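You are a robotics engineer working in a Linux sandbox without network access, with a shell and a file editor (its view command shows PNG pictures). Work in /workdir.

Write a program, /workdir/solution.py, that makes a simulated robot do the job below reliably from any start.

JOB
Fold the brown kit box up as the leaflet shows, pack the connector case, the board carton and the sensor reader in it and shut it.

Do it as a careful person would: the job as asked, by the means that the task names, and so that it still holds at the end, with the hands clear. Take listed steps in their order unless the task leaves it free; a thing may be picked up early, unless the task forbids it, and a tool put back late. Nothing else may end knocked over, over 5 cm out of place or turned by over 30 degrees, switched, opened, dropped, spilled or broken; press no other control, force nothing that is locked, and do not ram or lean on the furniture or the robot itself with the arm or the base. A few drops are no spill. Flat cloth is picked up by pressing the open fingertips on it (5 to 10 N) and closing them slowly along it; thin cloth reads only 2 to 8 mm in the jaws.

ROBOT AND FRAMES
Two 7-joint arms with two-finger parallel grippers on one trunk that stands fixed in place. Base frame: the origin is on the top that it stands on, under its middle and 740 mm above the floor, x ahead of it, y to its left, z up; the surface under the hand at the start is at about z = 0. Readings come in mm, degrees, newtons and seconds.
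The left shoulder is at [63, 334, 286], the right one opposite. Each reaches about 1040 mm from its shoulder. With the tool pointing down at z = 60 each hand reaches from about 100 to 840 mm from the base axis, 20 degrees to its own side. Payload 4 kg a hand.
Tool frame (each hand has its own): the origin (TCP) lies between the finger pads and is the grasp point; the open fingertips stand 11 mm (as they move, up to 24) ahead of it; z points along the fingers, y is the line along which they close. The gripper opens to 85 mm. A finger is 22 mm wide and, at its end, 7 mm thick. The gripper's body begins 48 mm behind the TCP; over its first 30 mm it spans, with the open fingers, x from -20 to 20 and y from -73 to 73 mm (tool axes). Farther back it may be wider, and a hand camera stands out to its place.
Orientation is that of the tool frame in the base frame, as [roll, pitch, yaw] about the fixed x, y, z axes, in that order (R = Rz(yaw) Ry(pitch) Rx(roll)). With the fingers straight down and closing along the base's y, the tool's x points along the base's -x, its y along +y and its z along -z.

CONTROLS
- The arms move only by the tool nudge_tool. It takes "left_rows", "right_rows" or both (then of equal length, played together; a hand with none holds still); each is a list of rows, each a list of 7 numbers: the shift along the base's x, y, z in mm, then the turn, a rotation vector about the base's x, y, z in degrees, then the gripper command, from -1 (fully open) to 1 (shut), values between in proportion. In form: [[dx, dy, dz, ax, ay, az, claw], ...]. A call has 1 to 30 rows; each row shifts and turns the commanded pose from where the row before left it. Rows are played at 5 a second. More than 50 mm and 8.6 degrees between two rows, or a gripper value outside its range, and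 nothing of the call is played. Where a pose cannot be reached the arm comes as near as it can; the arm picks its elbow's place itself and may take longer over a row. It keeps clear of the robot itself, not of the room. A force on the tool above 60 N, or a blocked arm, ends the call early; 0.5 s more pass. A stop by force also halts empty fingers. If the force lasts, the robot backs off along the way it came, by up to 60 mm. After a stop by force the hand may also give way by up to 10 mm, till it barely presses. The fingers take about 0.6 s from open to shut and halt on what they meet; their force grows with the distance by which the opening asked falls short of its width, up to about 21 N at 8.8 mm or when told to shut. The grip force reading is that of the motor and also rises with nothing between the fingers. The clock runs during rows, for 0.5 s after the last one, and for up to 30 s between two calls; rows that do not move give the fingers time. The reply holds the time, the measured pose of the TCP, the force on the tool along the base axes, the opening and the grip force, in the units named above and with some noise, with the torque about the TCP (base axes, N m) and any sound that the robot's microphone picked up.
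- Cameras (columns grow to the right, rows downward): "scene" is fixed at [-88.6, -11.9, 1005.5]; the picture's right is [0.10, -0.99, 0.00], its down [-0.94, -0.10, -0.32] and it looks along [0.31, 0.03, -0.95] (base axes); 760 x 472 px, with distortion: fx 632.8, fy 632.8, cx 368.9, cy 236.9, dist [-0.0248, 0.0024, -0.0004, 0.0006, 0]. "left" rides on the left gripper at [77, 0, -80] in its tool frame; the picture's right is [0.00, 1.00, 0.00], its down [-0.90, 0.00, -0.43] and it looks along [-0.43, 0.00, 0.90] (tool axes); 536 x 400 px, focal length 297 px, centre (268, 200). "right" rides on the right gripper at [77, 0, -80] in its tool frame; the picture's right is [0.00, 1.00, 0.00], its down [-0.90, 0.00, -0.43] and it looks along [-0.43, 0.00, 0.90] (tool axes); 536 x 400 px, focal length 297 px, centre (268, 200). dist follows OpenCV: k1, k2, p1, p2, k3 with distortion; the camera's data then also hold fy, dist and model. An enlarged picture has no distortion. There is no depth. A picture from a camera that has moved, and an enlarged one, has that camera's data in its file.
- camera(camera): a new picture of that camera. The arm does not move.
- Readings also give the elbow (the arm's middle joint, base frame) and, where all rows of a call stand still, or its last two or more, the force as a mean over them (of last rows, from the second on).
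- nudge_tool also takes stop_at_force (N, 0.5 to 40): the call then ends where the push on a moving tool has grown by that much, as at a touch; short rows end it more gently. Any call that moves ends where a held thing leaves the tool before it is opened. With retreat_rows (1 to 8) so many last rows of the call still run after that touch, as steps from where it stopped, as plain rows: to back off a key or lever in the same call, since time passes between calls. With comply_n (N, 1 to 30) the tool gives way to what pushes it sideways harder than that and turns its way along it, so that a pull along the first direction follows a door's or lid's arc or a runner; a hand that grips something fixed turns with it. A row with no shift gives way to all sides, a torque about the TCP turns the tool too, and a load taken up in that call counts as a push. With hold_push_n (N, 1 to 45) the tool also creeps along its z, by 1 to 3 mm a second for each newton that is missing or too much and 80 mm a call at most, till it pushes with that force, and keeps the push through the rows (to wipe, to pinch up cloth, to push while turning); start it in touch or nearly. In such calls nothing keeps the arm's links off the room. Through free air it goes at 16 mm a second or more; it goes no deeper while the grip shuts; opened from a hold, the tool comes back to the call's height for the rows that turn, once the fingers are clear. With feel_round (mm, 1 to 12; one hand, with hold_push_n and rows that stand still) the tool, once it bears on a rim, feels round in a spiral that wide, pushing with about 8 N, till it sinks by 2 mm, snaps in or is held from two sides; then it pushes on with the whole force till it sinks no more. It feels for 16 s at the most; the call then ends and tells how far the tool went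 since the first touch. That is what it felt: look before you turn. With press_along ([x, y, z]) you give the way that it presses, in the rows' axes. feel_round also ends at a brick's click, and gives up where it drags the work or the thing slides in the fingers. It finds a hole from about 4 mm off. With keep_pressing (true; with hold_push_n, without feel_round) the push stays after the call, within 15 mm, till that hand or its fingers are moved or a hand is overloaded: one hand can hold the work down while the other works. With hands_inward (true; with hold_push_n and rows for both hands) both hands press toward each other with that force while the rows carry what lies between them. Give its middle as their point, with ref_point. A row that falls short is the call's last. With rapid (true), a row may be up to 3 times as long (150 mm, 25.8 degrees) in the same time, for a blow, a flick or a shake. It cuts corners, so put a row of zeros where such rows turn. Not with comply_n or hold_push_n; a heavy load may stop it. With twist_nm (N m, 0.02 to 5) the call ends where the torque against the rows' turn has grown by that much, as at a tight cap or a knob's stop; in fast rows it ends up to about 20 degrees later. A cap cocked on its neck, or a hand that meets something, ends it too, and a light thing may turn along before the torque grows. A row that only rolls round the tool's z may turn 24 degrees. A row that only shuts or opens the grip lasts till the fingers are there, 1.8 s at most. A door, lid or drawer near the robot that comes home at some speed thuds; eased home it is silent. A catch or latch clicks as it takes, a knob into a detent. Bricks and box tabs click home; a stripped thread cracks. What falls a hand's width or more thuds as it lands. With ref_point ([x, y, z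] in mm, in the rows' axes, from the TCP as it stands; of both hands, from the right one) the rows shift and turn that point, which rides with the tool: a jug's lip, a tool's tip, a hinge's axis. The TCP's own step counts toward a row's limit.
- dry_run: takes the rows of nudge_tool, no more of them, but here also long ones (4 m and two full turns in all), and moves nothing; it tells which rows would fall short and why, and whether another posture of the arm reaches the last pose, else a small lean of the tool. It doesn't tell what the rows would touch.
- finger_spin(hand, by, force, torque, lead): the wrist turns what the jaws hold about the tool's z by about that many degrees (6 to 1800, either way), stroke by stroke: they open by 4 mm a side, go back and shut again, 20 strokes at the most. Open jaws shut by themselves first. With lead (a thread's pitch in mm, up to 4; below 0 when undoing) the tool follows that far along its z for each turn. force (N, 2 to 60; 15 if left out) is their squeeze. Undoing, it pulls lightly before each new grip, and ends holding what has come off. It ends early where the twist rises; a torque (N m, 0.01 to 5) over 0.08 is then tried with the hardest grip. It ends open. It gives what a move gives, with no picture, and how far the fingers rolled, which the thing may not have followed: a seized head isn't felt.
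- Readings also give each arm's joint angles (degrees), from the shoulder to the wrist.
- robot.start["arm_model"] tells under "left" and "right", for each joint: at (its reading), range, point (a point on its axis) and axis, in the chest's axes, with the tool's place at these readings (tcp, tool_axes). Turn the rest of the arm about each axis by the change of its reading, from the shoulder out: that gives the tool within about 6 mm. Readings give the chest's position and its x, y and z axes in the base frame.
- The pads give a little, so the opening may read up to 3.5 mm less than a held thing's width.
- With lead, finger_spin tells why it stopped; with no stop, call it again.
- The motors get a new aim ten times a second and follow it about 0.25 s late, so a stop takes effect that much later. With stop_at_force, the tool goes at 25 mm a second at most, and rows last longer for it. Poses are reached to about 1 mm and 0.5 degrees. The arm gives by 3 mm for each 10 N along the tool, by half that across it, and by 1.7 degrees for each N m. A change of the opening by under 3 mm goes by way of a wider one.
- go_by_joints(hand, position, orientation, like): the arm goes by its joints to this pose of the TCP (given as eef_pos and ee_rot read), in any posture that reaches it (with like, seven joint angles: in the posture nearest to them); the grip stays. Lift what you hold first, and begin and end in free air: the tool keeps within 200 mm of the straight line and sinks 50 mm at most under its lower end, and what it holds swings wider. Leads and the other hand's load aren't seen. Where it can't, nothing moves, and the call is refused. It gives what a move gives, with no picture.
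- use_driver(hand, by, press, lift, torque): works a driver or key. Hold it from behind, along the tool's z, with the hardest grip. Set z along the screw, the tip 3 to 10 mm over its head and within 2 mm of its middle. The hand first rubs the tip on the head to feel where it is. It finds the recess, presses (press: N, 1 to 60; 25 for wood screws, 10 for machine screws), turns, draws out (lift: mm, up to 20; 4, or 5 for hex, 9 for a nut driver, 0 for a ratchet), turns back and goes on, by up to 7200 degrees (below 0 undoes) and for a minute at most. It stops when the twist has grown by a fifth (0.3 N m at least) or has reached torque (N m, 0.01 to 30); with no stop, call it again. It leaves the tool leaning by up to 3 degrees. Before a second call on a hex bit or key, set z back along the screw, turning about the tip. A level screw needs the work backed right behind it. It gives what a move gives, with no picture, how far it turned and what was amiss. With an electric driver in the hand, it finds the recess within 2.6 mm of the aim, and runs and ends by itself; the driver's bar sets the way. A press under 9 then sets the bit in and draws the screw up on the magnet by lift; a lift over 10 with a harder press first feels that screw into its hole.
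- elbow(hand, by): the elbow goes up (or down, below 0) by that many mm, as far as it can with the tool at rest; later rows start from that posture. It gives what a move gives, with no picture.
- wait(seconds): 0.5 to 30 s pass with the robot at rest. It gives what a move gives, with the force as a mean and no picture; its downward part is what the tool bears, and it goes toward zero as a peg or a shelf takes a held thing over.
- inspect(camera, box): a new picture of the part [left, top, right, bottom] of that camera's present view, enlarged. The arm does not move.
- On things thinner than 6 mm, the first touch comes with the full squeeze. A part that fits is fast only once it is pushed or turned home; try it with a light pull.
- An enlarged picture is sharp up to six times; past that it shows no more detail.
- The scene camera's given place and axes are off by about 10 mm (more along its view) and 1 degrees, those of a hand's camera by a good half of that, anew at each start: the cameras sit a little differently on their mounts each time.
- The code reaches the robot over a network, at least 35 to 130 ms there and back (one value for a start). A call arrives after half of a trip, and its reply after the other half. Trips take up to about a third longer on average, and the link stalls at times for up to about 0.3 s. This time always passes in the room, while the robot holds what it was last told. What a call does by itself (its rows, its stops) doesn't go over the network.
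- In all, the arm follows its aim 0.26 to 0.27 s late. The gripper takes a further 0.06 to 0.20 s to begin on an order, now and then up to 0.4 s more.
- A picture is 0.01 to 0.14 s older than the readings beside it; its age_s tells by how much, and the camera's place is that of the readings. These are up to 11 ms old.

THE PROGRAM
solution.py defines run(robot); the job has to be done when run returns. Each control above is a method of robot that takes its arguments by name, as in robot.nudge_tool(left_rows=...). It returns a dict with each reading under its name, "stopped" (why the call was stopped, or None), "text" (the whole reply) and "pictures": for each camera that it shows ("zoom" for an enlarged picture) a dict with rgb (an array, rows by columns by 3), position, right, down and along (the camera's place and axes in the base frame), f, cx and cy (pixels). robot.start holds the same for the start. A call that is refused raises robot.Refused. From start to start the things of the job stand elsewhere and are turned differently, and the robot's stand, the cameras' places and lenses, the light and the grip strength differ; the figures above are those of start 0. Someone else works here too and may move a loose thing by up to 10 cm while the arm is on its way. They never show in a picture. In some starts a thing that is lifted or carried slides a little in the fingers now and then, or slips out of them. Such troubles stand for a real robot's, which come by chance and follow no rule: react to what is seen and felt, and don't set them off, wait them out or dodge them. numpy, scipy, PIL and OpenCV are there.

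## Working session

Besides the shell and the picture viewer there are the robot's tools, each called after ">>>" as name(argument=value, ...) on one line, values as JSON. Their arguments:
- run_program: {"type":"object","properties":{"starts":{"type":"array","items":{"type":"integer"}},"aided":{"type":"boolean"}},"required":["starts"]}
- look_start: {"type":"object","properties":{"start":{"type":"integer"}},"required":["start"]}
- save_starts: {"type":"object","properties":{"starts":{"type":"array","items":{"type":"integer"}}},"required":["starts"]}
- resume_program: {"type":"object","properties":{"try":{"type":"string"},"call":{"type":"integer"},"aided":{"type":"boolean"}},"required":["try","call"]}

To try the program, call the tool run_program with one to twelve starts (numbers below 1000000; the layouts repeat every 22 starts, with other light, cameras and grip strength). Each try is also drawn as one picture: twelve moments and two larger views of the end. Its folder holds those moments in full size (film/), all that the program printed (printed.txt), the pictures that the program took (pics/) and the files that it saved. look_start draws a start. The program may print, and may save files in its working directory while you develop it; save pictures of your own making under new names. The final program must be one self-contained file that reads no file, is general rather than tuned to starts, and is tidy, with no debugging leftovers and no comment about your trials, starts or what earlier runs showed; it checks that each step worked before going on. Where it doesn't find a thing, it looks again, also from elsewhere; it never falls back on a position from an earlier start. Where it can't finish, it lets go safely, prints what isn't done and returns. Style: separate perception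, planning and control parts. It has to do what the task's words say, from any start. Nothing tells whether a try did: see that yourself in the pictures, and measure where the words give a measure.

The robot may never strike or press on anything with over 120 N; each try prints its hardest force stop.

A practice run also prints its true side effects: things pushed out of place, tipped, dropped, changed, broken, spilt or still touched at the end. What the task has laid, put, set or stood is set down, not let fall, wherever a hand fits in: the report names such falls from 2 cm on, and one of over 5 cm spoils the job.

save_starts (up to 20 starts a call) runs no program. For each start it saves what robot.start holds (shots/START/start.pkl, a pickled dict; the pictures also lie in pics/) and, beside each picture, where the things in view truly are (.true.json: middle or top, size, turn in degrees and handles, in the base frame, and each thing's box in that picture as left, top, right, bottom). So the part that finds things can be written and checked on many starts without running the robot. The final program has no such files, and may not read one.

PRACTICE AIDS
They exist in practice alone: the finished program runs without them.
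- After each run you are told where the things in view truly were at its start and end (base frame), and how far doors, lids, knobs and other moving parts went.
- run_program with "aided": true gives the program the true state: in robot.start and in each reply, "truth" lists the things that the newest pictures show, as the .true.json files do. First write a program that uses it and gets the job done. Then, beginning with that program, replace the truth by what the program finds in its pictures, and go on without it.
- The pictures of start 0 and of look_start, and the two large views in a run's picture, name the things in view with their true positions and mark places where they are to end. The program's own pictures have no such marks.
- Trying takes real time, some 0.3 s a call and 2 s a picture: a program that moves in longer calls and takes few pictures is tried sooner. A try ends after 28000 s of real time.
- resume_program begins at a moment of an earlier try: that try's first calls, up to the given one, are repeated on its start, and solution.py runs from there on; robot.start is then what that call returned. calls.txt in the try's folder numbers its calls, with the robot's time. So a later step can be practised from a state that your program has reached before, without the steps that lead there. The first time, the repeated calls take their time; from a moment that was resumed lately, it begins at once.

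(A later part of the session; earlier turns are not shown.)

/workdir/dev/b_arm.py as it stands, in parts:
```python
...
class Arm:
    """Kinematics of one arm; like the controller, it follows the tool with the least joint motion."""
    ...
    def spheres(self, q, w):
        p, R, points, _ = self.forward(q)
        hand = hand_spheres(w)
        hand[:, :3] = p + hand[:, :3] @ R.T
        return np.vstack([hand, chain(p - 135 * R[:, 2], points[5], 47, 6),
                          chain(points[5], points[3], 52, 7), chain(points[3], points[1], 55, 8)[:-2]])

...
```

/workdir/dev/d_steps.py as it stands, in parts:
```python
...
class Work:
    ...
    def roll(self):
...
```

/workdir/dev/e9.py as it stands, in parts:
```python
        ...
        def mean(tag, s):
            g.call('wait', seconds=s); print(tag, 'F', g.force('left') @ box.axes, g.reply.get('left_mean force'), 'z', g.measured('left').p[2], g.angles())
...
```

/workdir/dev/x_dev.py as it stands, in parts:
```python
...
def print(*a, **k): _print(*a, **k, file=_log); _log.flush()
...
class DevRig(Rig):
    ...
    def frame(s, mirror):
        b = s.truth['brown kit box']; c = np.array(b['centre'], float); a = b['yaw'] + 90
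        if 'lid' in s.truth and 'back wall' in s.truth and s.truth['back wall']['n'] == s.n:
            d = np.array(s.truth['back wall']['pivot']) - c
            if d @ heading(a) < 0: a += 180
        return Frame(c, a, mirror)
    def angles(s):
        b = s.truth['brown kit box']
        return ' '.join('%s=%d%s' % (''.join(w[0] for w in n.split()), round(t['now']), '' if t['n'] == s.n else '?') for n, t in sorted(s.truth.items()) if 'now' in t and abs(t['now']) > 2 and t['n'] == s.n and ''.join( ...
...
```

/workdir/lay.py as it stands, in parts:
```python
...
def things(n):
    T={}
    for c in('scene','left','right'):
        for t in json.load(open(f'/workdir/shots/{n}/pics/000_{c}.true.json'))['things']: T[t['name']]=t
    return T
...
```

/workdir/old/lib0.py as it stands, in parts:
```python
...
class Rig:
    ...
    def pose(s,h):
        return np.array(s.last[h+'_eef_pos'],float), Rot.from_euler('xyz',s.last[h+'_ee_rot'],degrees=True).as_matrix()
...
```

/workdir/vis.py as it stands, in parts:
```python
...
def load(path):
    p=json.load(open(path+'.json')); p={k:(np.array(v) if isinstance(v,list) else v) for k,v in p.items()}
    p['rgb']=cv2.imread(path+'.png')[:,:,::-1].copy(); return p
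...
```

View /workdir/v/a.png

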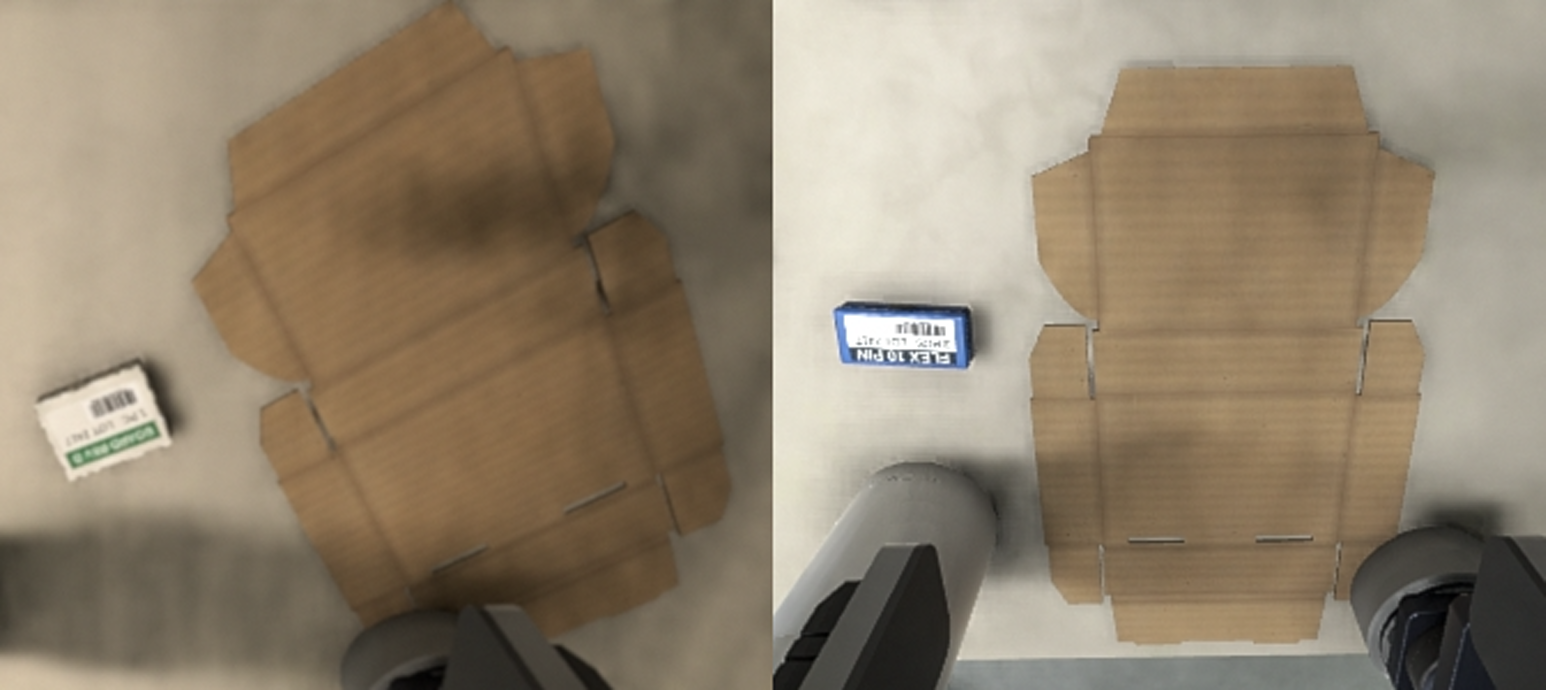

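```bash
mkdir -p /workdir/fin && cd /workdir/fin && cat > a_geom.py <<'E'
"""Fold the brown kit box, pack the connector case, the board carton and the sensor reader, and shut it.

Parts: geometry, perception, planning, control, and the job made of them.  Lengths are in mm, angles in degrees.
"""
import itertools
import re
from collections import namedtuple

import cv2
import numpy as np
from scipy.optimize import least_squares
from scipy.spatial.transform import Rotation

# --------------------------------------------------------------------------
# Geometry
# --------------------------------------------------------------------------

HANDS = LEFT, RIGHT = "left", "right"
UP = np.array([0.0, 0.0, 1.0])
PAD_HALF_WIDTH, PAD_THICKNESS, FULL_OPENING = 11.0, 6.5, 85.0

Pose = namedtuple("Pose", "p R w")  # TCP, tool axes, opening


class Fault(Exception):
    """A step did not go as planned."""


def unit(v):
    v = np.asarray(v, float)
    return v / np.linalg.norm(v, axis=-1, keepdims=True)


def polar(radius, degrees):
    return radius * np.cos(np.radians(degrees)), radius * np.sin(np.radians(degrees))


def heading(degrees):
    return np.array([*polar(1.0, degrees), 0.0])


def azimuth(v):
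    return float(np.degrees(np.arctan2(v[1], v[0])))


def wrap(degrees, period=360.0):
    return (degrees + period / 2) % period - period / 2


def turn(rotation_vector):
    """Matrix of a rotation vector."""
    return cv2.Rodrigues(np.radians(np.asarray(rotation_vector, float)))[0]


def turn_vector(R):
    return Rotation.from_matrix(R).as_rotvec(degrees=True)


def other(hand):
    return LEFT if hand == RIGHT else RIGHT


def tool_axes(cam, lean=(0.0, 0.0)):
    """Fingers down, camera side toward azimuth cam, wrist leaning by the level vector lean."""
    x = heading(cam)
    return turn([-lean[1], lean[0], 0.0]) @ np.column_stack([x, np.cross(-UP, x), -UP])


def cam_and_lean(R):
    """The inverse of tool_axes."""
    back = -R[:, 2]
    flat = np.hypot(back[0], back[1])
    lean = back[:2] * (np.degrees(np.arctan2(flat, back[2])) / max(flat, 1e-9))
    return azimuth(turn([lean[1], -lean[0], 0.0]) @ R[:, 0]), lean


def finger_length(opening):
    """How far the fingertips stand ahead of the TCP."""
    return float(np.interp(opening, [0, 10, 20, 30, 42, 55, 65, 75, 85],
                           [24, 24, 23.7, 23, 21.7, 19.6, 17.3, 14.5, 11]))


def tip_pose(point, R, w=0.0, offset=0.0):
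    """The fingertips' middle (plus offset along tool y) over point, their lowest corner at its height."""
    p = np.asarray(point, float) - R @ [0.0, offset, finger_length(w)]
    drop = PAD_HALF_WIDTH * abs(R[2, 0]) + (w / 2 + PAD_THICKNESS) * abs(R[2, 1]) - finger_length(w) * R[2, 2]
    return Pose(np.array([p[0], p[1], point[2] + drop]), R, w)


def raised(pose, by):
    return pose._replace(p=pose.p + by * UP)


class Frame:
    """Level axes u, v of a thing on the bench; yaw is the azimuth of u."""

    def __init__(self, x, y, yaw):
        self.centre, self.yaw = np.array([x, y, 0.0]), float(yaw)
        self.axes = np.column_stack([heading(yaw), heading(yaw + 90), UP])

    def world(self, points):
        return self.centre + np.asarray(points, float) @ self.axes.T

    def local(self, points):
        return (np.asarray(points, float) - self.centre) @ self.axes

    def place(self, pose):
        """A pose given in these axes, in the base frame."""
        return Pose(self.world(pose.p), self.axes @ pose.R, pose.w)

    def tip(self, point, cam, lean=(0.0, 0.0), w=0.0):
        return self.place(tip_pose(point, tool_axes(cam, lean), w))

    def toward(self, goal, t):
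        centre = self.centre + t * (goal.centre - self.centre)
        return Frame(centre[0], centre[1], self.yaw + t * wrap(goal.yaw - self.yaw))

    def apart(self, frame, radius):
        """How far a point at that radius may lie from its place in the other frame."""
        return np.linalg.norm(self.centre - frame.centre) + radius * np.radians(abs(wrap(self.yaw - frame.yaw)))


# The blank, with v toward the lid.  It is worked with u pointing away from the robot, hence "far" and "near".
CARD, CREASE_Z = 3.0, 1.5
BASE_U, BASE_V, SIDE_V, WALL, LID_U, LID_V = 76.5, 56.6, 53.3, 39.0, 72.0, 198.7
SIDES = {"far": 1, "near": -1}
ENDS = {"back": 1, "front": -1}

Panel = namedtuple("Panel", "parent hinge out outline")  # out: azimuth from the hinge to the free edge


def mirrored(half):
    return half + [(-u, v) for u, v in half[::-1]]


def blank_panels():
    panels = {
        "base": Panel(None, None, None, mirrored([(BASE_U, -BASE_V), (BASE_U, BASE_V)])),
        "front wall": Panel("base", (0, -BASE_V), -90, mirrored([(76.5, -BASE_V), (76.5, -96)])),
        "wall top": Panel("front wall", (0, -96), -90, mirrored([(73, -96), (73, -103)])),
        "inner wall": Panel("wall top", (0, -103), -90, mirrored([(73, -103), (70, -138.5)])),
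        "back wall": Panel("base", (0, BASE_V), 90, mirrored([(76.5, BASE_V), (76.5, 95.6)])),
        "lid": Panel("back wall", (0, 95.6), 90, mirrored([(LID_U, 95.6), (LID_U, LID_V)])),
        "flap": Panel("lid", (0, LID_V), 90, mirrored([(66, LID_V), (55, 228.5)]))}
    for side, s in SIDES.items():
        def flipped(outline):
            return [(s * u, v) for u, v in outline]
        panels[f"{side} side"] = Panel("base", (s * BASE_U, 0), 90 - 90 * s, flipped(
            [(BASE_U, -SIDE_V), (115.5, -SIDE_V), (115.5, SIDE_V), (BASE_U, SIDE_V)]))
        panels[f"{side} wing"] = Panel("lid", (s * LID_U, 0), 90 - 90 * s, flipped(
            [(LID_U, 100), (84, 106), (95, 117), (102, 133), (102, 181), (LID_U, 192)]))
        for end, t in ENDS.items():
            reach = 98 if t > 0 else 102
            panels[f"{side} {end} ear"] = Panel(f"{side} side", (0, t * SIDE_V), 90 * t, flipped(
                [(79.5, t * SIDE_V), (114, t * SIDE_V), (114, t * (reach - 20)), (103, t * reach), (79.5, t * reach)]))
    return panels


PANELS = blank_panels()
BLANK_CORNERS = np.array([(u, v, 0.0) for panel in PANELS.values() for u, v in panel.outline])


def placements(frame, angles):
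    """Rotation and shift that take each panel from the flat blank to its place."""
    placed = {"base": (frame.axes, frame.centre)}
    for name, panel in list(PANELS.items())[1:]:
        R, t = placed[panel.parent]
        fold, hinge = turn(heading(panel.out - 90) * angles[name]), np.array([*panel.hinge, CREASE_Z])
        placed[name] = R @ fold, t + R @ (hinge - fold @ hinge)
    return placed


ITEM_HEIGHT = 17.0
ITEMS = {"connector case": (32.0, 70.0), "board carton": (48.0, 62.0), "sensor reader": (28.0, 66.0)}
E
cat > b_see.py <<'E'


# --------------------------------------------------------------------------
# Perception
# --------------------------------------------------------------------------

BENCH = (-60.0, 400.0, -480.0, 560.0)  # where the things may lie: x from, x to, y from, y to
CARD_TINT = 0.3  # by how much log(red / blue) of card exceeds that of the bench
MOUNT_DOUBT = np.array([5.0, 5.0, 10.0, 0.7, 0.7, 0.7])  # of a camera's place and axes


class View:
    """One picture of a hand's camera, with the robot's body as spheres at that moment."""

    def __init__(self, hand, picture, body):
        self.hand = hand
        self.rgb = cv2.GaussianBlur(np.asarray(picture["rgb"], np.float32), (0, 0), 0.7) + 2
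        self.tint = np.log(self.rgb[..., 0] / self.rgb[..., 2])
        self.given = (np.array(picture["position"], float),
                      np.array([picture["right"], picture["down"], picture["along"]], float))
        self.f, self.middle = float(picture["f"]), np.array([picture["cx"], picture["cy"]], float)
        self.size = np.array(self.rgb.shape[1::-1])
        self.mount(np.zeros(6))
        self.body = body[np.linalg.norm(body[:, :3] - self.position, axis=1) > body[:, 3] + 12]

    def mount(self, correction):
        position, axes = self.given
        self.position, self.axes = position + correction[:3] @ axes, turn(correction[3:]) @ axes

    def project(self, points):
        local = (points - self.position) @ self.axes.T
        return self.middle + self.f * local[..., :2] / np.maximum(local[..., 2:], 1.0)

    def rays(self, pixels):
        flat = (pixels - self.middle) / self.f
        return unit(np.concatenate([flat, np.ones_like(flat[..., :1])], axis=-1) @ self.axes)

    def at_height(self, pixels, z):
        rays = self.rays(pixels)
        return self.position + rays * (z - self.position[2]) / np.minimum(rays[..., 2:], -1e-3)

    def sample(self, image, pixels):
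        where = (pixels.reshape(len(pixels), -1, 2) - 0.5).astype(np.float32)
        values = cv2.remap(image, where, None, cv2.INTER_LINEAR, borderMode=cv2.BORDER_REPLICATE)
        return values.reshape(pixels.shape[:-1] + image.shape[2:])

    def shows(self, points, border=4):
        """Which points lie in the picture and not behind the robot."""
        pixels = self.project(points)
        inside = ((pixels > border) & (pixels < self.size - border)).all(axis=1)
        offsets = points[inside] - self.position
        distance = np.linalg.norm(offsets, axis=1, keepdims=True)
        centres = self.body[:, :3] - self.position
        along = offsets / distance @ centres.T
        hidden = (along > 0) & (along < distance) & ((centres ** 2).sum(axis=1) - along ** 2 < self.body[:, 3] ** 2)
        inside[inside] = ~hidden.any(axis=1)
        return inside

    def from_above(self, image, grid):
        """The image at a grid of points, and where it tells anything."""
        return self.sample(image, self.project(grid)), self.shows(grid.reshape(-1, 3)).reshape(grid.shape[:2])


def bench_grid(step, z):
    x, y = np.meshgrid(np.arange(*BENCH[:2], step), np.arange(*BENCH[2:], step), indexing="ij")
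    return np.dstack([x, y, np.full_like(x, z)])


def bench_tint(views):
    grid = bench_grid(10.0, 0.0)[12:-3, 15:-14]
    tints = []
    for view in views:
        tint, shown = view.from_above(view.tint, grid)
        tints.append(tint[shown])
    return float(np.percentile(np.concatenate(tints), 35))


class Prism:
    """A convex outline with a height: its bounding planes, and points along its edges with their direction."""

    def __init__(self, outline, height, spacing):
        corners = np.array([(u, v, 0.0) for u, v in outline])
        self.height = height
        points, directions, planes = [], [], [(0, 0, -1, 0), (0, 0, 1, height)]
        for a, b in zip(corners, np.roll(corners, -1, axis=0)):
            count = int(np.linalg.norm(b - a) / spacing)
            points += list(np.linspace(a, b, 2 * count + 1)[1::2])
            directions += [unit(b - a)] * count
            normal = np.cross(unit(b - a), UP)
            normal *= np.sign(normal @ (a - corners.mean(axis=0)))
            planes.append((*normal, normal @ a))
        self.planes = np.array(planes, float)
        self.points = np.vstack([points, points + height * UP])
        self.directions = np.vstack([directions, directions])

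    def hit(self, placement, origin, rays):
        """How far along each ray it is met; infinite where it is not."""
        R, t = placement
        room = self.planes[:, 3] - self.planes[:, :3] @ ((origin - t) @ R)
        rate = rays @ R @ self.planes[:, :3].T
        at = room / np.where(np.abs(rate) < 1e-9, 1e-9, rate)
        enter, leave = np.where(rate < 0, at, -np.inf).max(axis=1), np.where(rate >= 0, at, np.inf).min(axis=1)
        return np.where((enter < leave) & (leave > 0), enter, np.inf)


PRISMS = {name: Prism(panel.outline, CARD, 5.0) for name, panel in PANELS.items()}
EDGE_PANEL = np.concatenate([np.full(len(prism.points), k) for k, prism in enumerate(PRISMS.values())])


class Shape:
    """The box in one state: the points along its edges and what a ray meets of it."""

    def __init__(self, frame, angles):
        self.placed = placements(frame, angles)
        parts = [(prism, *self.placed[name]) for name, prism in PRISMS.items()]
        self.points = np.vstack([prism.points @ R.T + t for prism, R, t in parts])
        self.directions = np.vstack([prism.directions @ R.T for prism, R, _ in parts])

    def depth(self, view, pixels):
        rays = view.rays(pixels)
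        return np.min([prism.hit(self.placed[name], view.position, rays) for name, prism in PRISMS.items()], axis=0)

    def silhouette(self, view):
        """Indices, pixels and outward normals of the edge points that stand out against the bench."""
        index = np.flatnonzero(view.shows(self.points))
        pixels = view.project(self.points[index])
        normals = unit((view.project(self.points[index] + self.directions[index]) - pixels)[:, ::-1] * [1, -1] + 1e-9)
        free = [np.isinf(self.depth(view, pixels + 0.05 * sign * normals)) for sign in (1, -1)]
        normals[free[1]] *= -1
        keep = free[0] != free[1]
        for distance in (2.5, 5.0):
            keep &= np.isinf(self.depth(view, pixels + distance * normals))
        return index[keep], pixels[keep], normals[keep]


def profiles(view, image, pixels, normals, reach):
    """The image along each normal in half pixels, averaged across it, and those offsets."""
    offsets = np.arange(-reach, reach + 0.25, 0.5)
    lines = pixels[:, None] + offsets[:, None] * normals[:, None]
    across = normals[:, None, ::-1] * [1, -1]
    return np.mean([view.sample(image, lines + k * across) for k in (-1.5, 0, 1.5)], axis=0), offsets


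def card_edges(view, tint, pixels, normals, reach):
    """How far along each normal the card gives way to the bench, and whether it does so clearly."""
    colour, offsets = profiles(view, view.rgb, pixels, normals, reach + 3)
    brown = colour[..., 0] - np.exp(tint) * colour[..., 2]
    redder = np.log(colour[..., 0] / colour[..., 2]) - tint
    drop = brown[:, 4:-8] - brown[:, 8:-4]
    step = (redder[:, :-12] > 0.55 * CARD_TINT) & (redder[:, 12:] < 0.45 * CARD_TINT)
    offsets = offsets[6:-6]
    score = np.where(step, drop, 0) * np.exp(-(offsets / (1.5 * reach)) ** 2)
    rows, k = np.arange(len(pixels)), score[:, 1:-1].argmax(axis=1) + 1
    before, peak, after = drop[rows, k - 1], drop[rows, k], drop[rows, k + 1]
    fine = np.clip(0.5 * (after - before) / np.maximum(2 * peak - before - after, 1e-3), -1, 1)
    return offsets[k] + 0.5 * fine, score[rows, k] > 0


def search_box(views, tints, angles):
    """The place where the box's plan covers the most card and the least bench."""
    step, half = 4.0, 62
    grid = bench_grid(step, CARD)
    votes, counts = np.zeros(grid.shape[:2]), np.zeros(grid.shape[:2])
    for view in views:
        tint, shown = view.from_above(view.tint, grid)
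        votes += shown * np.clip((tint - tints[view.hand]) / CARD_TINT * 4 - 2, -1, 1)
        counts += shown
    card = (votes / np.maximum(counts, 1)).astype(np.float32)
    best = -np.inf, None
    for yaw in range(-180, 180, 3):
        plan = np.zeros((2 * half + 1, 2 * half + 1), np.float32)
        for name, (R, t) in placements(Frame(0, 0, yaw), angles).items():
            corners = np.array([(u, v, CREASE_Z) for u, v in PANELS[name].outline]) @ R.T + t
            cv2.fillConvexPoly(plan, np.int32((corners[:, 1::-1] / step + half) * 16), 1.0, shift=4)
        score = cv2.filter2D(card, -1, plan, borderType=cv2.BORDER_CONSTANT)
        i, j = np.unravel_index(score.argmax(), score.shape)
        if score[i, j] > best[0]:
            best = score[i, j], Frame(*grid[i, j, :2], yaw)
    return best[1]


Fit = namedtuple("Fit", "frame angles support")  # support: the share of the silhouette that was found where it should be


def fit_box(views, tints, mounts, frame, angles, doubts, reaches, calibrate=False):
    """Move the box, its panels (by their doubts) and, if asked, the cameras till the silhouettes lie on card edges."""
    names = list(doubts)
    start = np.r_[frame.centre[:2], frame.yaw, [angles[name] for name in names]]
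    prior, spread = start, np.r_[30.0, 30.0, 10.0, [doubts[name] for name in names]]
    if calibrate:
        start, prior = np.r_[start, mounts[LEFT], mounts[RIGHT]], np.r_[prior, np.zeros(12)]
        spread = np.r_[spread, MOUNT_DOUBT, MOUNT_DOUBT]

    def state(x):
        if calibrate:
            mounts.update({LEFT: x[-12:-6].copy(), RIGHT: x[-6:].copy()})
        for view in views:
            view.mount(mounts[view.hand])
        return Frame(*x[:3]), {**angles, **dict(zip(names, x[3:]))}

    def misses(x, matches):
        points = Shape(*state(x)).points
        return np.concatenate([((view.project(points[index]) - found) * normals).sum(axis=1)
                               for view, index, found, normals in matches])

    def cost(x, matches, scale):
        miss = misses(x, matches)
        return np.r_[0.5 * np.sign(miss) * scale * np.sqrt(np.log1p((miss / scale) ** 2)), (x - prior) / spread]

    x = start
    for reach in reaches:
        shape, matches, total = Shape(*state(x)), [], 0
        for view in views:
            index, pixels, normals = shape.silhouette(view)
            if len(index):
                offsets, clear = card_edges(view, tints[view.hand], pixels, normals, reach)
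                matches.append((view, index[clear], (pixels + offsets[:, None] * normals)[clear], normals[clear]))
                total += len(index)
        if sum(len(match[1]) for match in matches) < 20:
            return Fit(frame, angles, 0.0)
        x = least_squares(cost, x, x_scale=spread, max_nfev=6, args=(matches, max(0.6, reach / 5))).x
    support = (np.abs(misses(x, matches)) < 2).sum() / total
    return Fit(*state(x), float(support))
E
cd /workdir; cat > off.py <<'E'
"""offline helpers"""
import pickle,glob,json,time,sys,os,numpy as np,cv2
np.set_printoptions(precision=1,suppress=True,linewidth=200)
G={}; exec(compile(''.join(open('/workdir/fin/'+f).read() for f in sorted(os.listdir('/workdir/fin')) if f[0] in 'abcd' and f.endswith('.py')),'fin','exec'),G); globals().update({k:v for k,v in G.items() if not k.startswith('__')})
from lay import things
st=pickle.load(open('/workdir/shots/6/start.pkl','rb'))
ARMS={h:Arm(st['arm_model'][h],np.array(st['chest position'])) for h in HANDS}
def view(f):
    s=pickle.load(open(f,'rb')); body=np.vstack([ARMS[h].spheres(s['q'][h],s['pose'][h][2]) for h in HANDS])
    v=View(s['cam'],s['pic'],body); v.s=s; return v
FLAT={n:0.0 for n in PANELS}
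def draw(v,shape,scale=2):
    im=cv2.resize(np.clip(v.rgb[...,::-1],0,255).astype(np.uint8),None,fx=scale,fy=scale,interpolation=cv2.INTER_CUBIC)
    i,p,n=shape.silhouette(v)
    for a in p: cv2.circle(im,tuple(np.int32(a*scale*16-8).tolist()),16,(0,0,255),-1,shift=4)
    return im
E
sed -e 's/"left"/LEFT/g; s/"right"/RIGHT/g' dev/b_arm.py > fin/c_arm.py
cat > t1.py <<'E'
from off import *
out={}
for d in sorted(glob.glob('runs/052_*')):
    n=int(d.split('start')[1]); b=things(n)['brown kit box']; V=[view(f) for f in sorted(glob.glob(d+'/shot*.pkl'))]
    t0=time.time(); tints={h:bench_tint([v for v in V if v.hand==h]) for h in HANDS}; f=search_box(V,tints,FLAT); t1=time.time()
    M={h:np.zeros(6) for h in HANDS}; r=fit_box(V,tints,M,f,FLAT,{},(16,10,5,3,3),True)
    print(n,'%.2f %.2f'%tuple(tints.values()),f.centre[:2]-b['centre'][:2],f.yaw-b['yaw'],'| fit',r.frame.centre[:2]-b['centre'][:2],'%.1f s%.2f'%(r.frame.yaw-b['yaw'],r.support),M['left'],M['right'],'%.1f %.1f'%(t1-t0,time.time()-t1))
    out[n]=(tints,M,(*r.frame.centre[:2],r.frame.yaw))
pickle.dump(out,open('cal052.pkl','wb'))
E
python3 t1.py
```

```text
0 0.23 0.22 [4. 1.] 0.0 | fit [1.9 0.5] 0.1 s0.90 [-2.   0.6  9.3 -0.5  0.1  0.2] [-0.5  5.1  3.7  0.8 -0.1 -0.3] 1.2 2.3
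1 0.06 0.11 [-2. -4.] 2.0 | fit [ 1.5 -0.6] -0.3 s0.95 [-4.7  3.9 11.3 -0.3  0.1 -0.2] [-1.   1.1 -2.  -0.1  0.2 -0.3] 1.0 2.1
11 0.11 0.11 [1. 0.] -2.0 | fit [1.3 0.1] -0.2 s0.97 [ 3.3 -0.2 -6.  -0.  -0.2  0.9] [ 0.9  1.1 -9.3 -0.2 -0.5  0.6] 1.1 2.1
16 0.11 0.15 [-2. -3.] 0.0 | fit [0.2 0.3] -0.3 s0.96 [-4.3  0.9  6.7 -0.3  0.7 -1. ] [-0.9 -1.1  8.3  0.4  0.3 -0.1] 1.0 2.1
17 0.13 0.18 [0. 1.] -1.0 | fit [ 0.5 -0.6] -0.1 s0.95 [ 0.2  0.5 -9.5 -0.1 -0.3 -0.1] [ 0.7  1.5 -2.  -0.2 -0.  -0.4] 1.0 2.1
2 0.09 0.08 [6. 1.] -2.0 | fit [ 1.2 -0.1] -0.4 s0.92 [ 4.4 -0.9  8.9  0.5 -0.4 -0.1] [-2.9 -0.9 -7.5 -0.1  0.7  0.2] 1.0 2.1
5 0.17 0.25 [3. 0.] -1.0 | fit [ 1.7 -0.6] -0.2 s0.95 [-1.2  0.8  4.1  0.1 -0.  -0.5] [-2.6  0.9 -8.5 -0.  -0.5  0.5] 1.1 2.1
9 0.11 0.05 [1. 1.] 1.0 | fit [2.1 0.3] -0.5 s0.93 [-0.4 -4.1 -4.9 -0.2  0.2 -0.2] [-4.5 -1.8 -6.3 -0.4 -0.  -0.3] 1.0 2.2
```

```bash
cd /workdir && cat > t2.py <<'E'
from off import *
C=pickle.load(open('cal052.pkl','rb')); acc=0; cnt=0; S=4
u,v=np.meshgrid(np.arange(-125,125,1/S)+.5/S,np.arange(-150,238,1/S)+.5/S,indexing='ij')
piv={}
for n,(tints,M,fr) in C.items():
    F=Frame(*fr); grid=F.world(np.dstack([u,v,np.full_like(u,3)]))
    for f in sorted(glob.glob(f'runs/052_start{n}/shot*.pkl')):
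        w=view(f); w.mount(M[w.hand]); col=w.sample(w.rgb,w.project(grid)); sh=w.shows(grid[::8,::8].reshape(-1,3)).reshape(grid[::8,::8].shape[:2]); sh=cv2.resize(sh.astype(np.uint8),u.shape[::-1])
        if sh.mean()<.3: continue
        col=col/np.median(col[sh>0][:,1]); col[...,0]/=np.exp(tints[w.hand]); acc=acc+col*sh[...,None]; cnt=cnt+sh.astype(float)
    for k,t in things(n).items():
        if 'pivot' in t: piv.setdefault(k[14:],[]).append(np.r_[F.local(t['pivot'])[:2],F.local(t['centre'])[:2],t['size']])
    piv.setdefault('c',[]).append(F.local(things(n)['brown kit box']['centre']))
for k,a in piv.items(): print(k,len(a),np.mean(a,0))
acc=acc+acc[::-1]; cnt=cnt+cnt[::-1]
im=np.clip(acc/np.maximum(cnt,1)[...,None]*150,0,255).astype(np.uint8)[...,::-1].copy(); np.save('meanblank.npy',im)
for p in PANELS.values():
    P=np.array([((b+150)*S-.5,(a+125)*S-.5) for a,b in p.outline if a>=0]); 
    if len(P): cv2.polylines(im,[np.int32(P*16)],False,(0,0,255),1,shift=4)
cv2.imwrite('v/a.png',im)
E
python3 t2.py
```

```text
Traceback (most recent call last):
  File "/workdir/t2.py", line 12, in <module>
    if 'pivot' in t: piv.setdefault(k[14:],[]).append(np.r_[F.local(t['pivot'])[:2],F.local(t['centre'])[:2],t['size']])
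                                                                                                             ~^^^^^^^^
KeyError: 'size'
```

View /workdir/v/a.png

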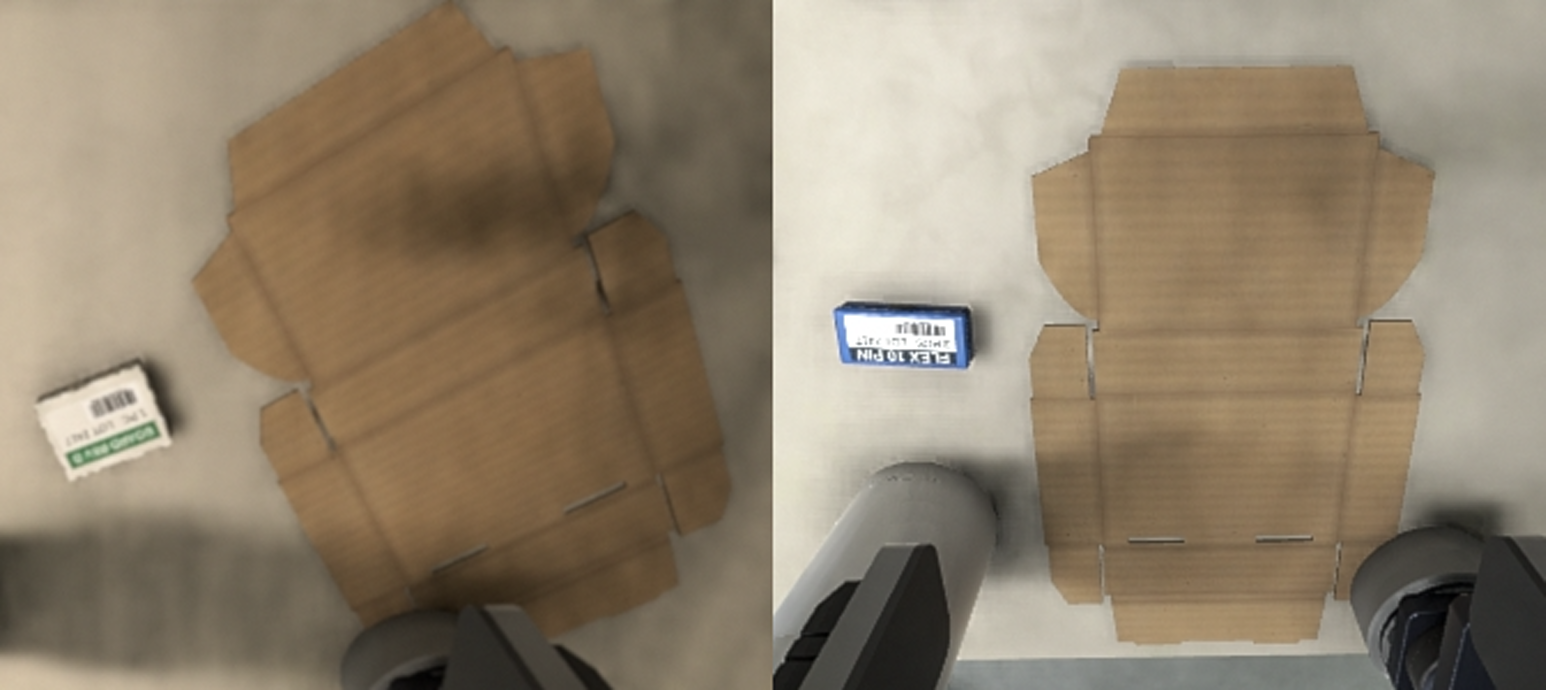

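```bash
cd /workdir && sed -i "s/,t\['size'\]\])/])/" t2.py && python3 t2.py
```

```text
right lid wing 8 [ 72.2 146.4  86.  148.8]
right back ear 8 [96.9 52.3 95.9 74.5]
lid flap 8 [  0.2 197.6   0.2 212.7]
lid 8 [  0.1  94.6   0.1 146.2]
back wall 8 [ 0.3 55.5  0.1 75.1]
right side 7 [76.6 -1.1 96.3 -1. ]
left lid wing 8 [-71.8 146.2 -85.8 148.5]
left back ear 8 [-96.5  52.2 -95.7  74.6]
right front ear 2 [ 96.8 -55.   95.7 -78.9]
left side 7 [-76.4  -1.1 -95.8  -1.1]
c 8 [ 0.1 -1.3  2. ]
front wall 2 [ -0.4 -57.6  -0.3 -77. ]
left front ear 2 [-96.2 -54.3 -94.8 -78.9]
```

View /workdir/v/a.png

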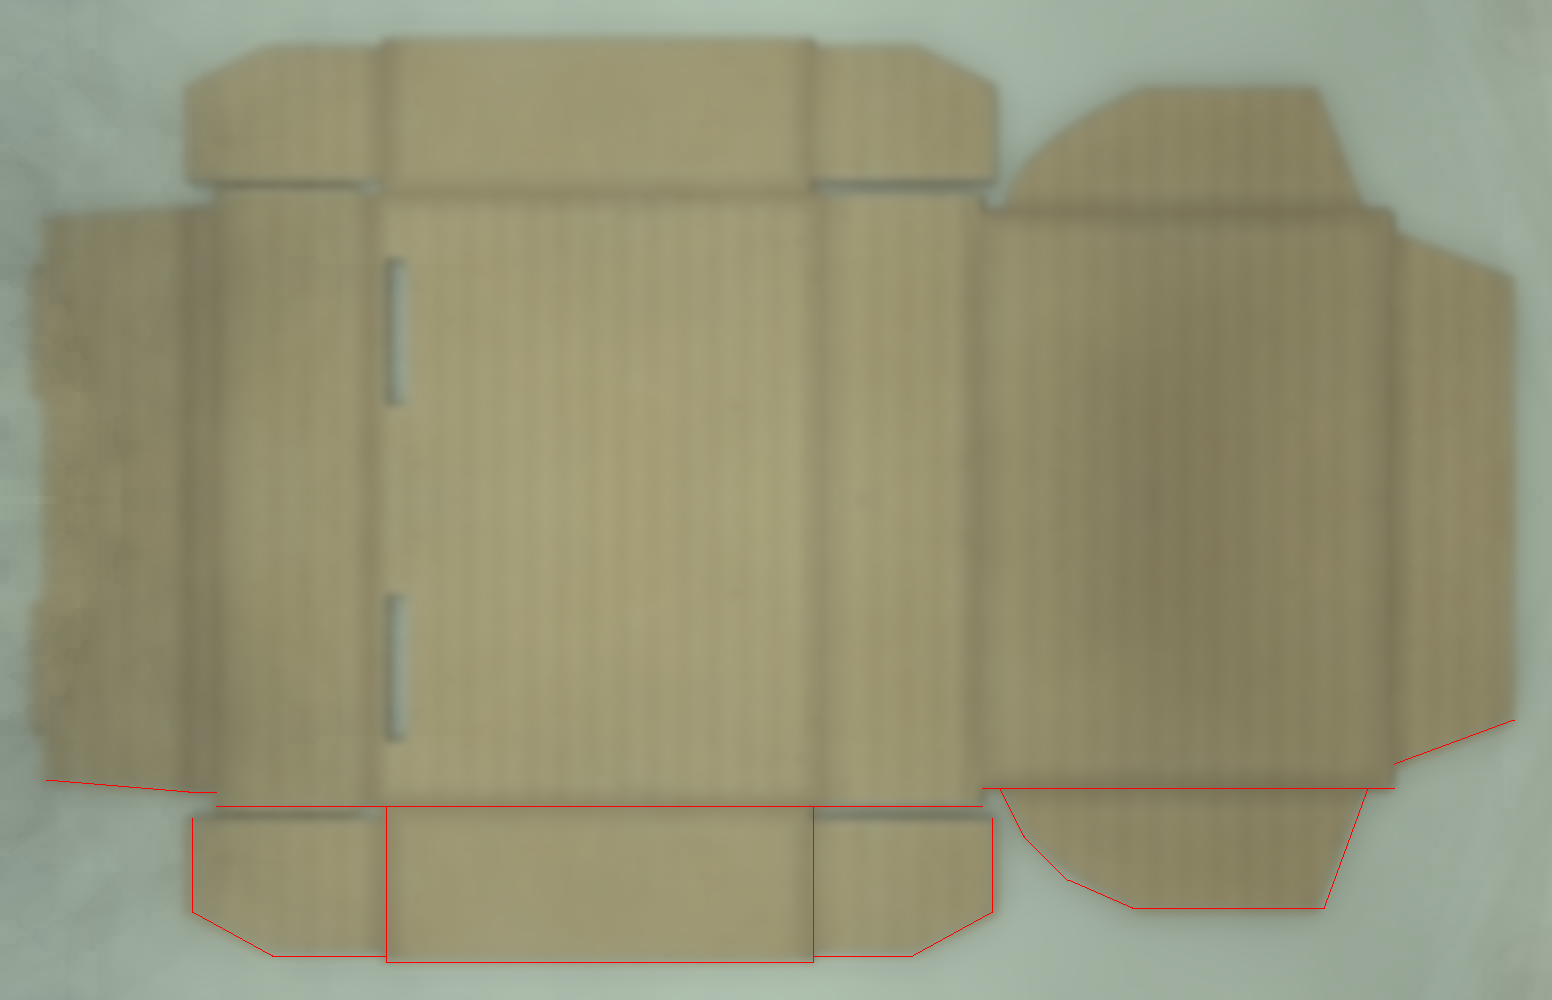

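```bash
cd /workdir && cat > t3.py <<'E'
from off import *
C=pickle.load(open('cal052.pkl','rb')); res={}; SH=float(sys.argv[1])
loc=np.vstack([p.points for p in PRISMS.values()]); dirs=np.vstack([p.directions for p in PRISMS.values()]); names=list(PRISMS)
off=[]
for n,(tints,M,fr) in C.items():
    F=Frame(*fr); off.append([*F.local(things(n)['brown kit box']['centre'])[:2], fr[2]-things(n)['brown kit box']['yaw']]); F=Frame(*F.world((0,SH,0))[:2],fr[2]); sh=Shape(F,FLAT)
    for f in sorted(glob.glob(f'runs/052_start{n}/shot*.pkl')):
        w=view(f); w.mount(M[w.hand]); i,p,nn=sh.silhouette(w)
        if not len(i): continue
        o,c=card_edges(w,tints[w.hand],p,nn,4)
        for k,pp,m,oo in zip(i[c],p[c],nn[c],o[c]):
            z=loc[k,2]; a=F.local(w.at_height(pp+oo*m,z))-loc[k]; out=np.cross(dirs[k],UP); out*=np.sign(out@(F.local(w.at_height(pp+m,z))-loc[k]))
            s=np.sign(loc[k,0]) or 1
            res.setdefault((names[EDGE_PANEL[k]].replace('far ','').replace('near ',''),round(azimuth(out*[s,1,1]))),[]).append((a@out,z))
for k,a in sorted(res.items()):
    a=np.array(a); print(k,len(a),'top %.2f bottom %.2f sd %.2f'%(np.median(a[a[:,1]>1,0]),np.median(a[a[:,1]<1,0]),a[:,0].std()))
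print(np.mean(off,0),np.std(off,0))
E
python3 t3.py -1.1 2>/dev/null
```

```text
('back ear', -180) 7 top nan bottom -1.40 sd 0.51
('back ear', 0) 296 top -0.58 bottom -0.52 sd 0.32
('back ear', 29) 311 top 0.74 bottom 0.72 sd 0.39
('back ear', 90) 311 top 1.78 bottom 1.62 sd 0.37
('back ear', 180) 2 top -1.79 bottom -1.22 sd 0.28
('back wall', 90) 2 top 1.09 bottom 1.45 sd 0.18
('flap', 20) 425 top 0.95 bottom 0.90 sd 0.34
('flap', 90) 782 top 1.13 bottom 1.31 sd 0.27
('front ear', -180) 7 top -0.36 bottom -0.64 sd 1.48
('front ear', -90) 171 top 0.47 bottom nan sd 1.95
('front ear', -29) 188 top 0.13 bottom 0.27 sd 0.60
('front ear', 0) 275 top -0.65 bottom -0.51 sd 0.53
('front ear', 180) 7 top -0.43 bottom -0.46 sd 0.22
('front wall', -90) 40 top -0.73 bottom nan sd 1.91
('inner wall', -90) 445 top 0.88 bottom nan sd 2.09
('inner wall', -5) 267 top 0.20 bottom 0.56 sd 0.74
('lid', 0) 140 top 0.74 bottom 0.86 sd 0.45
('lid', 90) 76 top 0.85 bottom 1.07 sd 0.33
('side', -90) 1 top 1.83 bottom nan sd 0.00
('side', 0) 1476 top -0.24 bottom -0.16 sd 0.31
('side', 90) 7 top 0.77 bottom 1.25 sd 0.82
('wall top', 0) 18 top 0.11 bottom 0.53 sd 0.43
('wing', -63) 110 top -1.14 bottom -1.19 sd 0.41
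('wing', -45) 231 top -1.61 bottom -1.70 sd 0.53
('wing', -24) 234 top -1.38 bottom -1.55 sd 0.59
('wing', 0) 704 top 0.74 bottom 0.62 sd 0.38
('wing', 70) 471 top 0.09 bottom 0.14 sd 0.38
[ 0.1 -1.3 -0.2] [0.5 0.6 0.2]
```

```bash
cd /workdir && python3 - <<'E'
s=open('fin/a_geom.py').read()
s=s.replace('mirrored([(73, -103), (70, -138.5)])','mirrored([(73.3, -103), (70.3, -138.3)])').replace("mirrored([(73, -96), (73, -103)])","mirrored([(73.3, -96), (73.3, -103)])")
s=s.replace('mirrored([(LID_U, 95.6), (LID_U, LID_V)])','mirrored([(72.7, 95.6), (72.7, 199.5)])').replace('mirrored([(66, LID_V), (55, 228.5)])','mirrored([(67, LID_V), (55.6, 229.7)])')
s=s.replace('[(LID_U, 100), (84, 106), (95, 117), (102, 133), (102, 181), (LID_U, 192)]','[(LID_U, 101), (84, 107.8), (95, 119.8), (102.7, 138.5), (102.7, 180.9), (LID_U, 192.1)]')
s=s.replace('reach = 98 if t > 0 else 102','reach = 99.7 if t > 0 else 102.7').replace('(114, t * SIDE_V), (114, t * (reach - 20)), (103, t * reach)','(113.6, t * SIDE_V), (113.6, t * (reach - 20)), (103, t * reach)')
open('fin/a_geom.py','w').write(s)
E
python3 t1.py | cut -c1-130; python3 t3.py 0 2>/dev/null | awk '$3>50 || $4>50 || /^\[/'
```

```text
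0 0.23 0.22 [4. 1.] 0.0 | fit [ 0.7 -0.2] 0.2 s0.92 [-1.9  1.3  9.6 -0.6  0.1  0.2] [-0.7  5.2  3.7  0.8 -0.1 -0.3] 1.0 2.2
1 0.06 0.11 [-2. -4.] 2.0 | fit [0.5 0. ] -0.2 s0.96 [-5.7  3.4 10.9 -0.2 -0.  -0.2] [-0.2  0.9 -1.5 -0.1  0.3 -0.2] 0.9 2.0
11 0.11 0.11 [1. 0.] -2.0 | fit [0.5 0.5] -0.2 s0.98 [ 2.8 -0.5 -6.7  0.1 -0.2  0.8] [ 1.5 -1.  -9.2  0.1 -0.4  0.6] 1.1 2.1
16 0.11 0.15 [-6. -3.] 3.0 | fit [-0.8  0.2] -0.3 s0.96 [-5.6  0.2  6.2 -0.1  0.5 -1. ] [-0.8 -2.2  8.7  0.5  0.3 -0.2] 1.1 1.9
17 0.13 0.18 [0. 1.] -1.0 | fit [-0.2 -0.4] -0.2 s0.96 [ 0.   0.6 -9.4 -0.1 -0.3 -0.1] [ 1.2  0.9 -1.9 -0.1  0.  -0.5] 1.0 2.2
2 0.09 0.08 [6. 1.] -2.0 | fit [0.3 0.4] -0.5 s0.94 [ 4.9 -1.2  8.8  0.6 -0.3 -0.1] [-2.6 -1.4 -7.6 -0.1  0.8  0.2] 1.0 2.0
5 0.17 0.25 [3. 0.] -1.0 | fit [ 0.8 -0.5] -0.3 s0.95 [-1.2  0.2  4.   0.2 -0.  -0.5] [-2.1 -0.  -9.   0.1 -0.4  0.5] 1.0 2.0
9 0.11 0.05 [1. 1.] 1.0 | fit [0.9 0.6] -0.6 s0.94 [-0.6 -4.2 -5.  -0.2  0.2 -0.2] [-4.5 -2.  -6.1 -0.3  0.  -0.3] 1.0 2.2
('back ear', 0) 370 top -0.19 bottom -0.11 sd 0.28
('back ear', 28) 312 top 0.17 bottom 0.16 sd 0.21
('back ear', 90) 297 top 0.13 bottom -0.02 sd 0.26
('back wall', 90) 37 top 1.35 bottom 1.29 sd 0.29
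('flap', 20) 421 top 0.04 bottom 0.07 sd 0.29
('flap', 90) 775 top 0.02 bottom 0.07 sd 0.24
('front ear', -90) 170 top 0.19 bottom nan sd 1.76
('front ear', -28) 178 top 0.19 bottom 0.22 sd 0.31
('front ear', 0) 276 top -0.22 bottom -0.19 sd 0.57
('inner wall', -90) 454 top 1.01 bottom nan sd 2.18
('inner wall', -5) 265 top 0.12 bottom 0.20 sd 0.62
('lid', 0) 107 top -0.05 bottom 0.28 sd 0.39
('lid', 90) 76 top 0.02 bottom 0.27 sd 0.26
('side', -90) 1 top 0.99 bottom nan sd 0.00
('side', 0) 1474 top -0.22 bottom -0.20 sd 0.22
('side', 90) 9 top 1.87 bottom 0.85 sd 1.09
('wing', -60) 107 top 0.10 bottom 0.02 sd 0.40
('wing', -43) 234 top -0.07 bottom -0.19 sd 0.41
('wing', -22) 316 top 0.23 bottom 0.10 sd 0.52
('wing', 0) 626 top 0.12 bottom 0.09 sd 0.20
('wing', 70) 471 top 0.00 bottom 0.06 sd 0.35
[ 0.1 -0.2 -0.3] [0.5 0.5 0.2]
```

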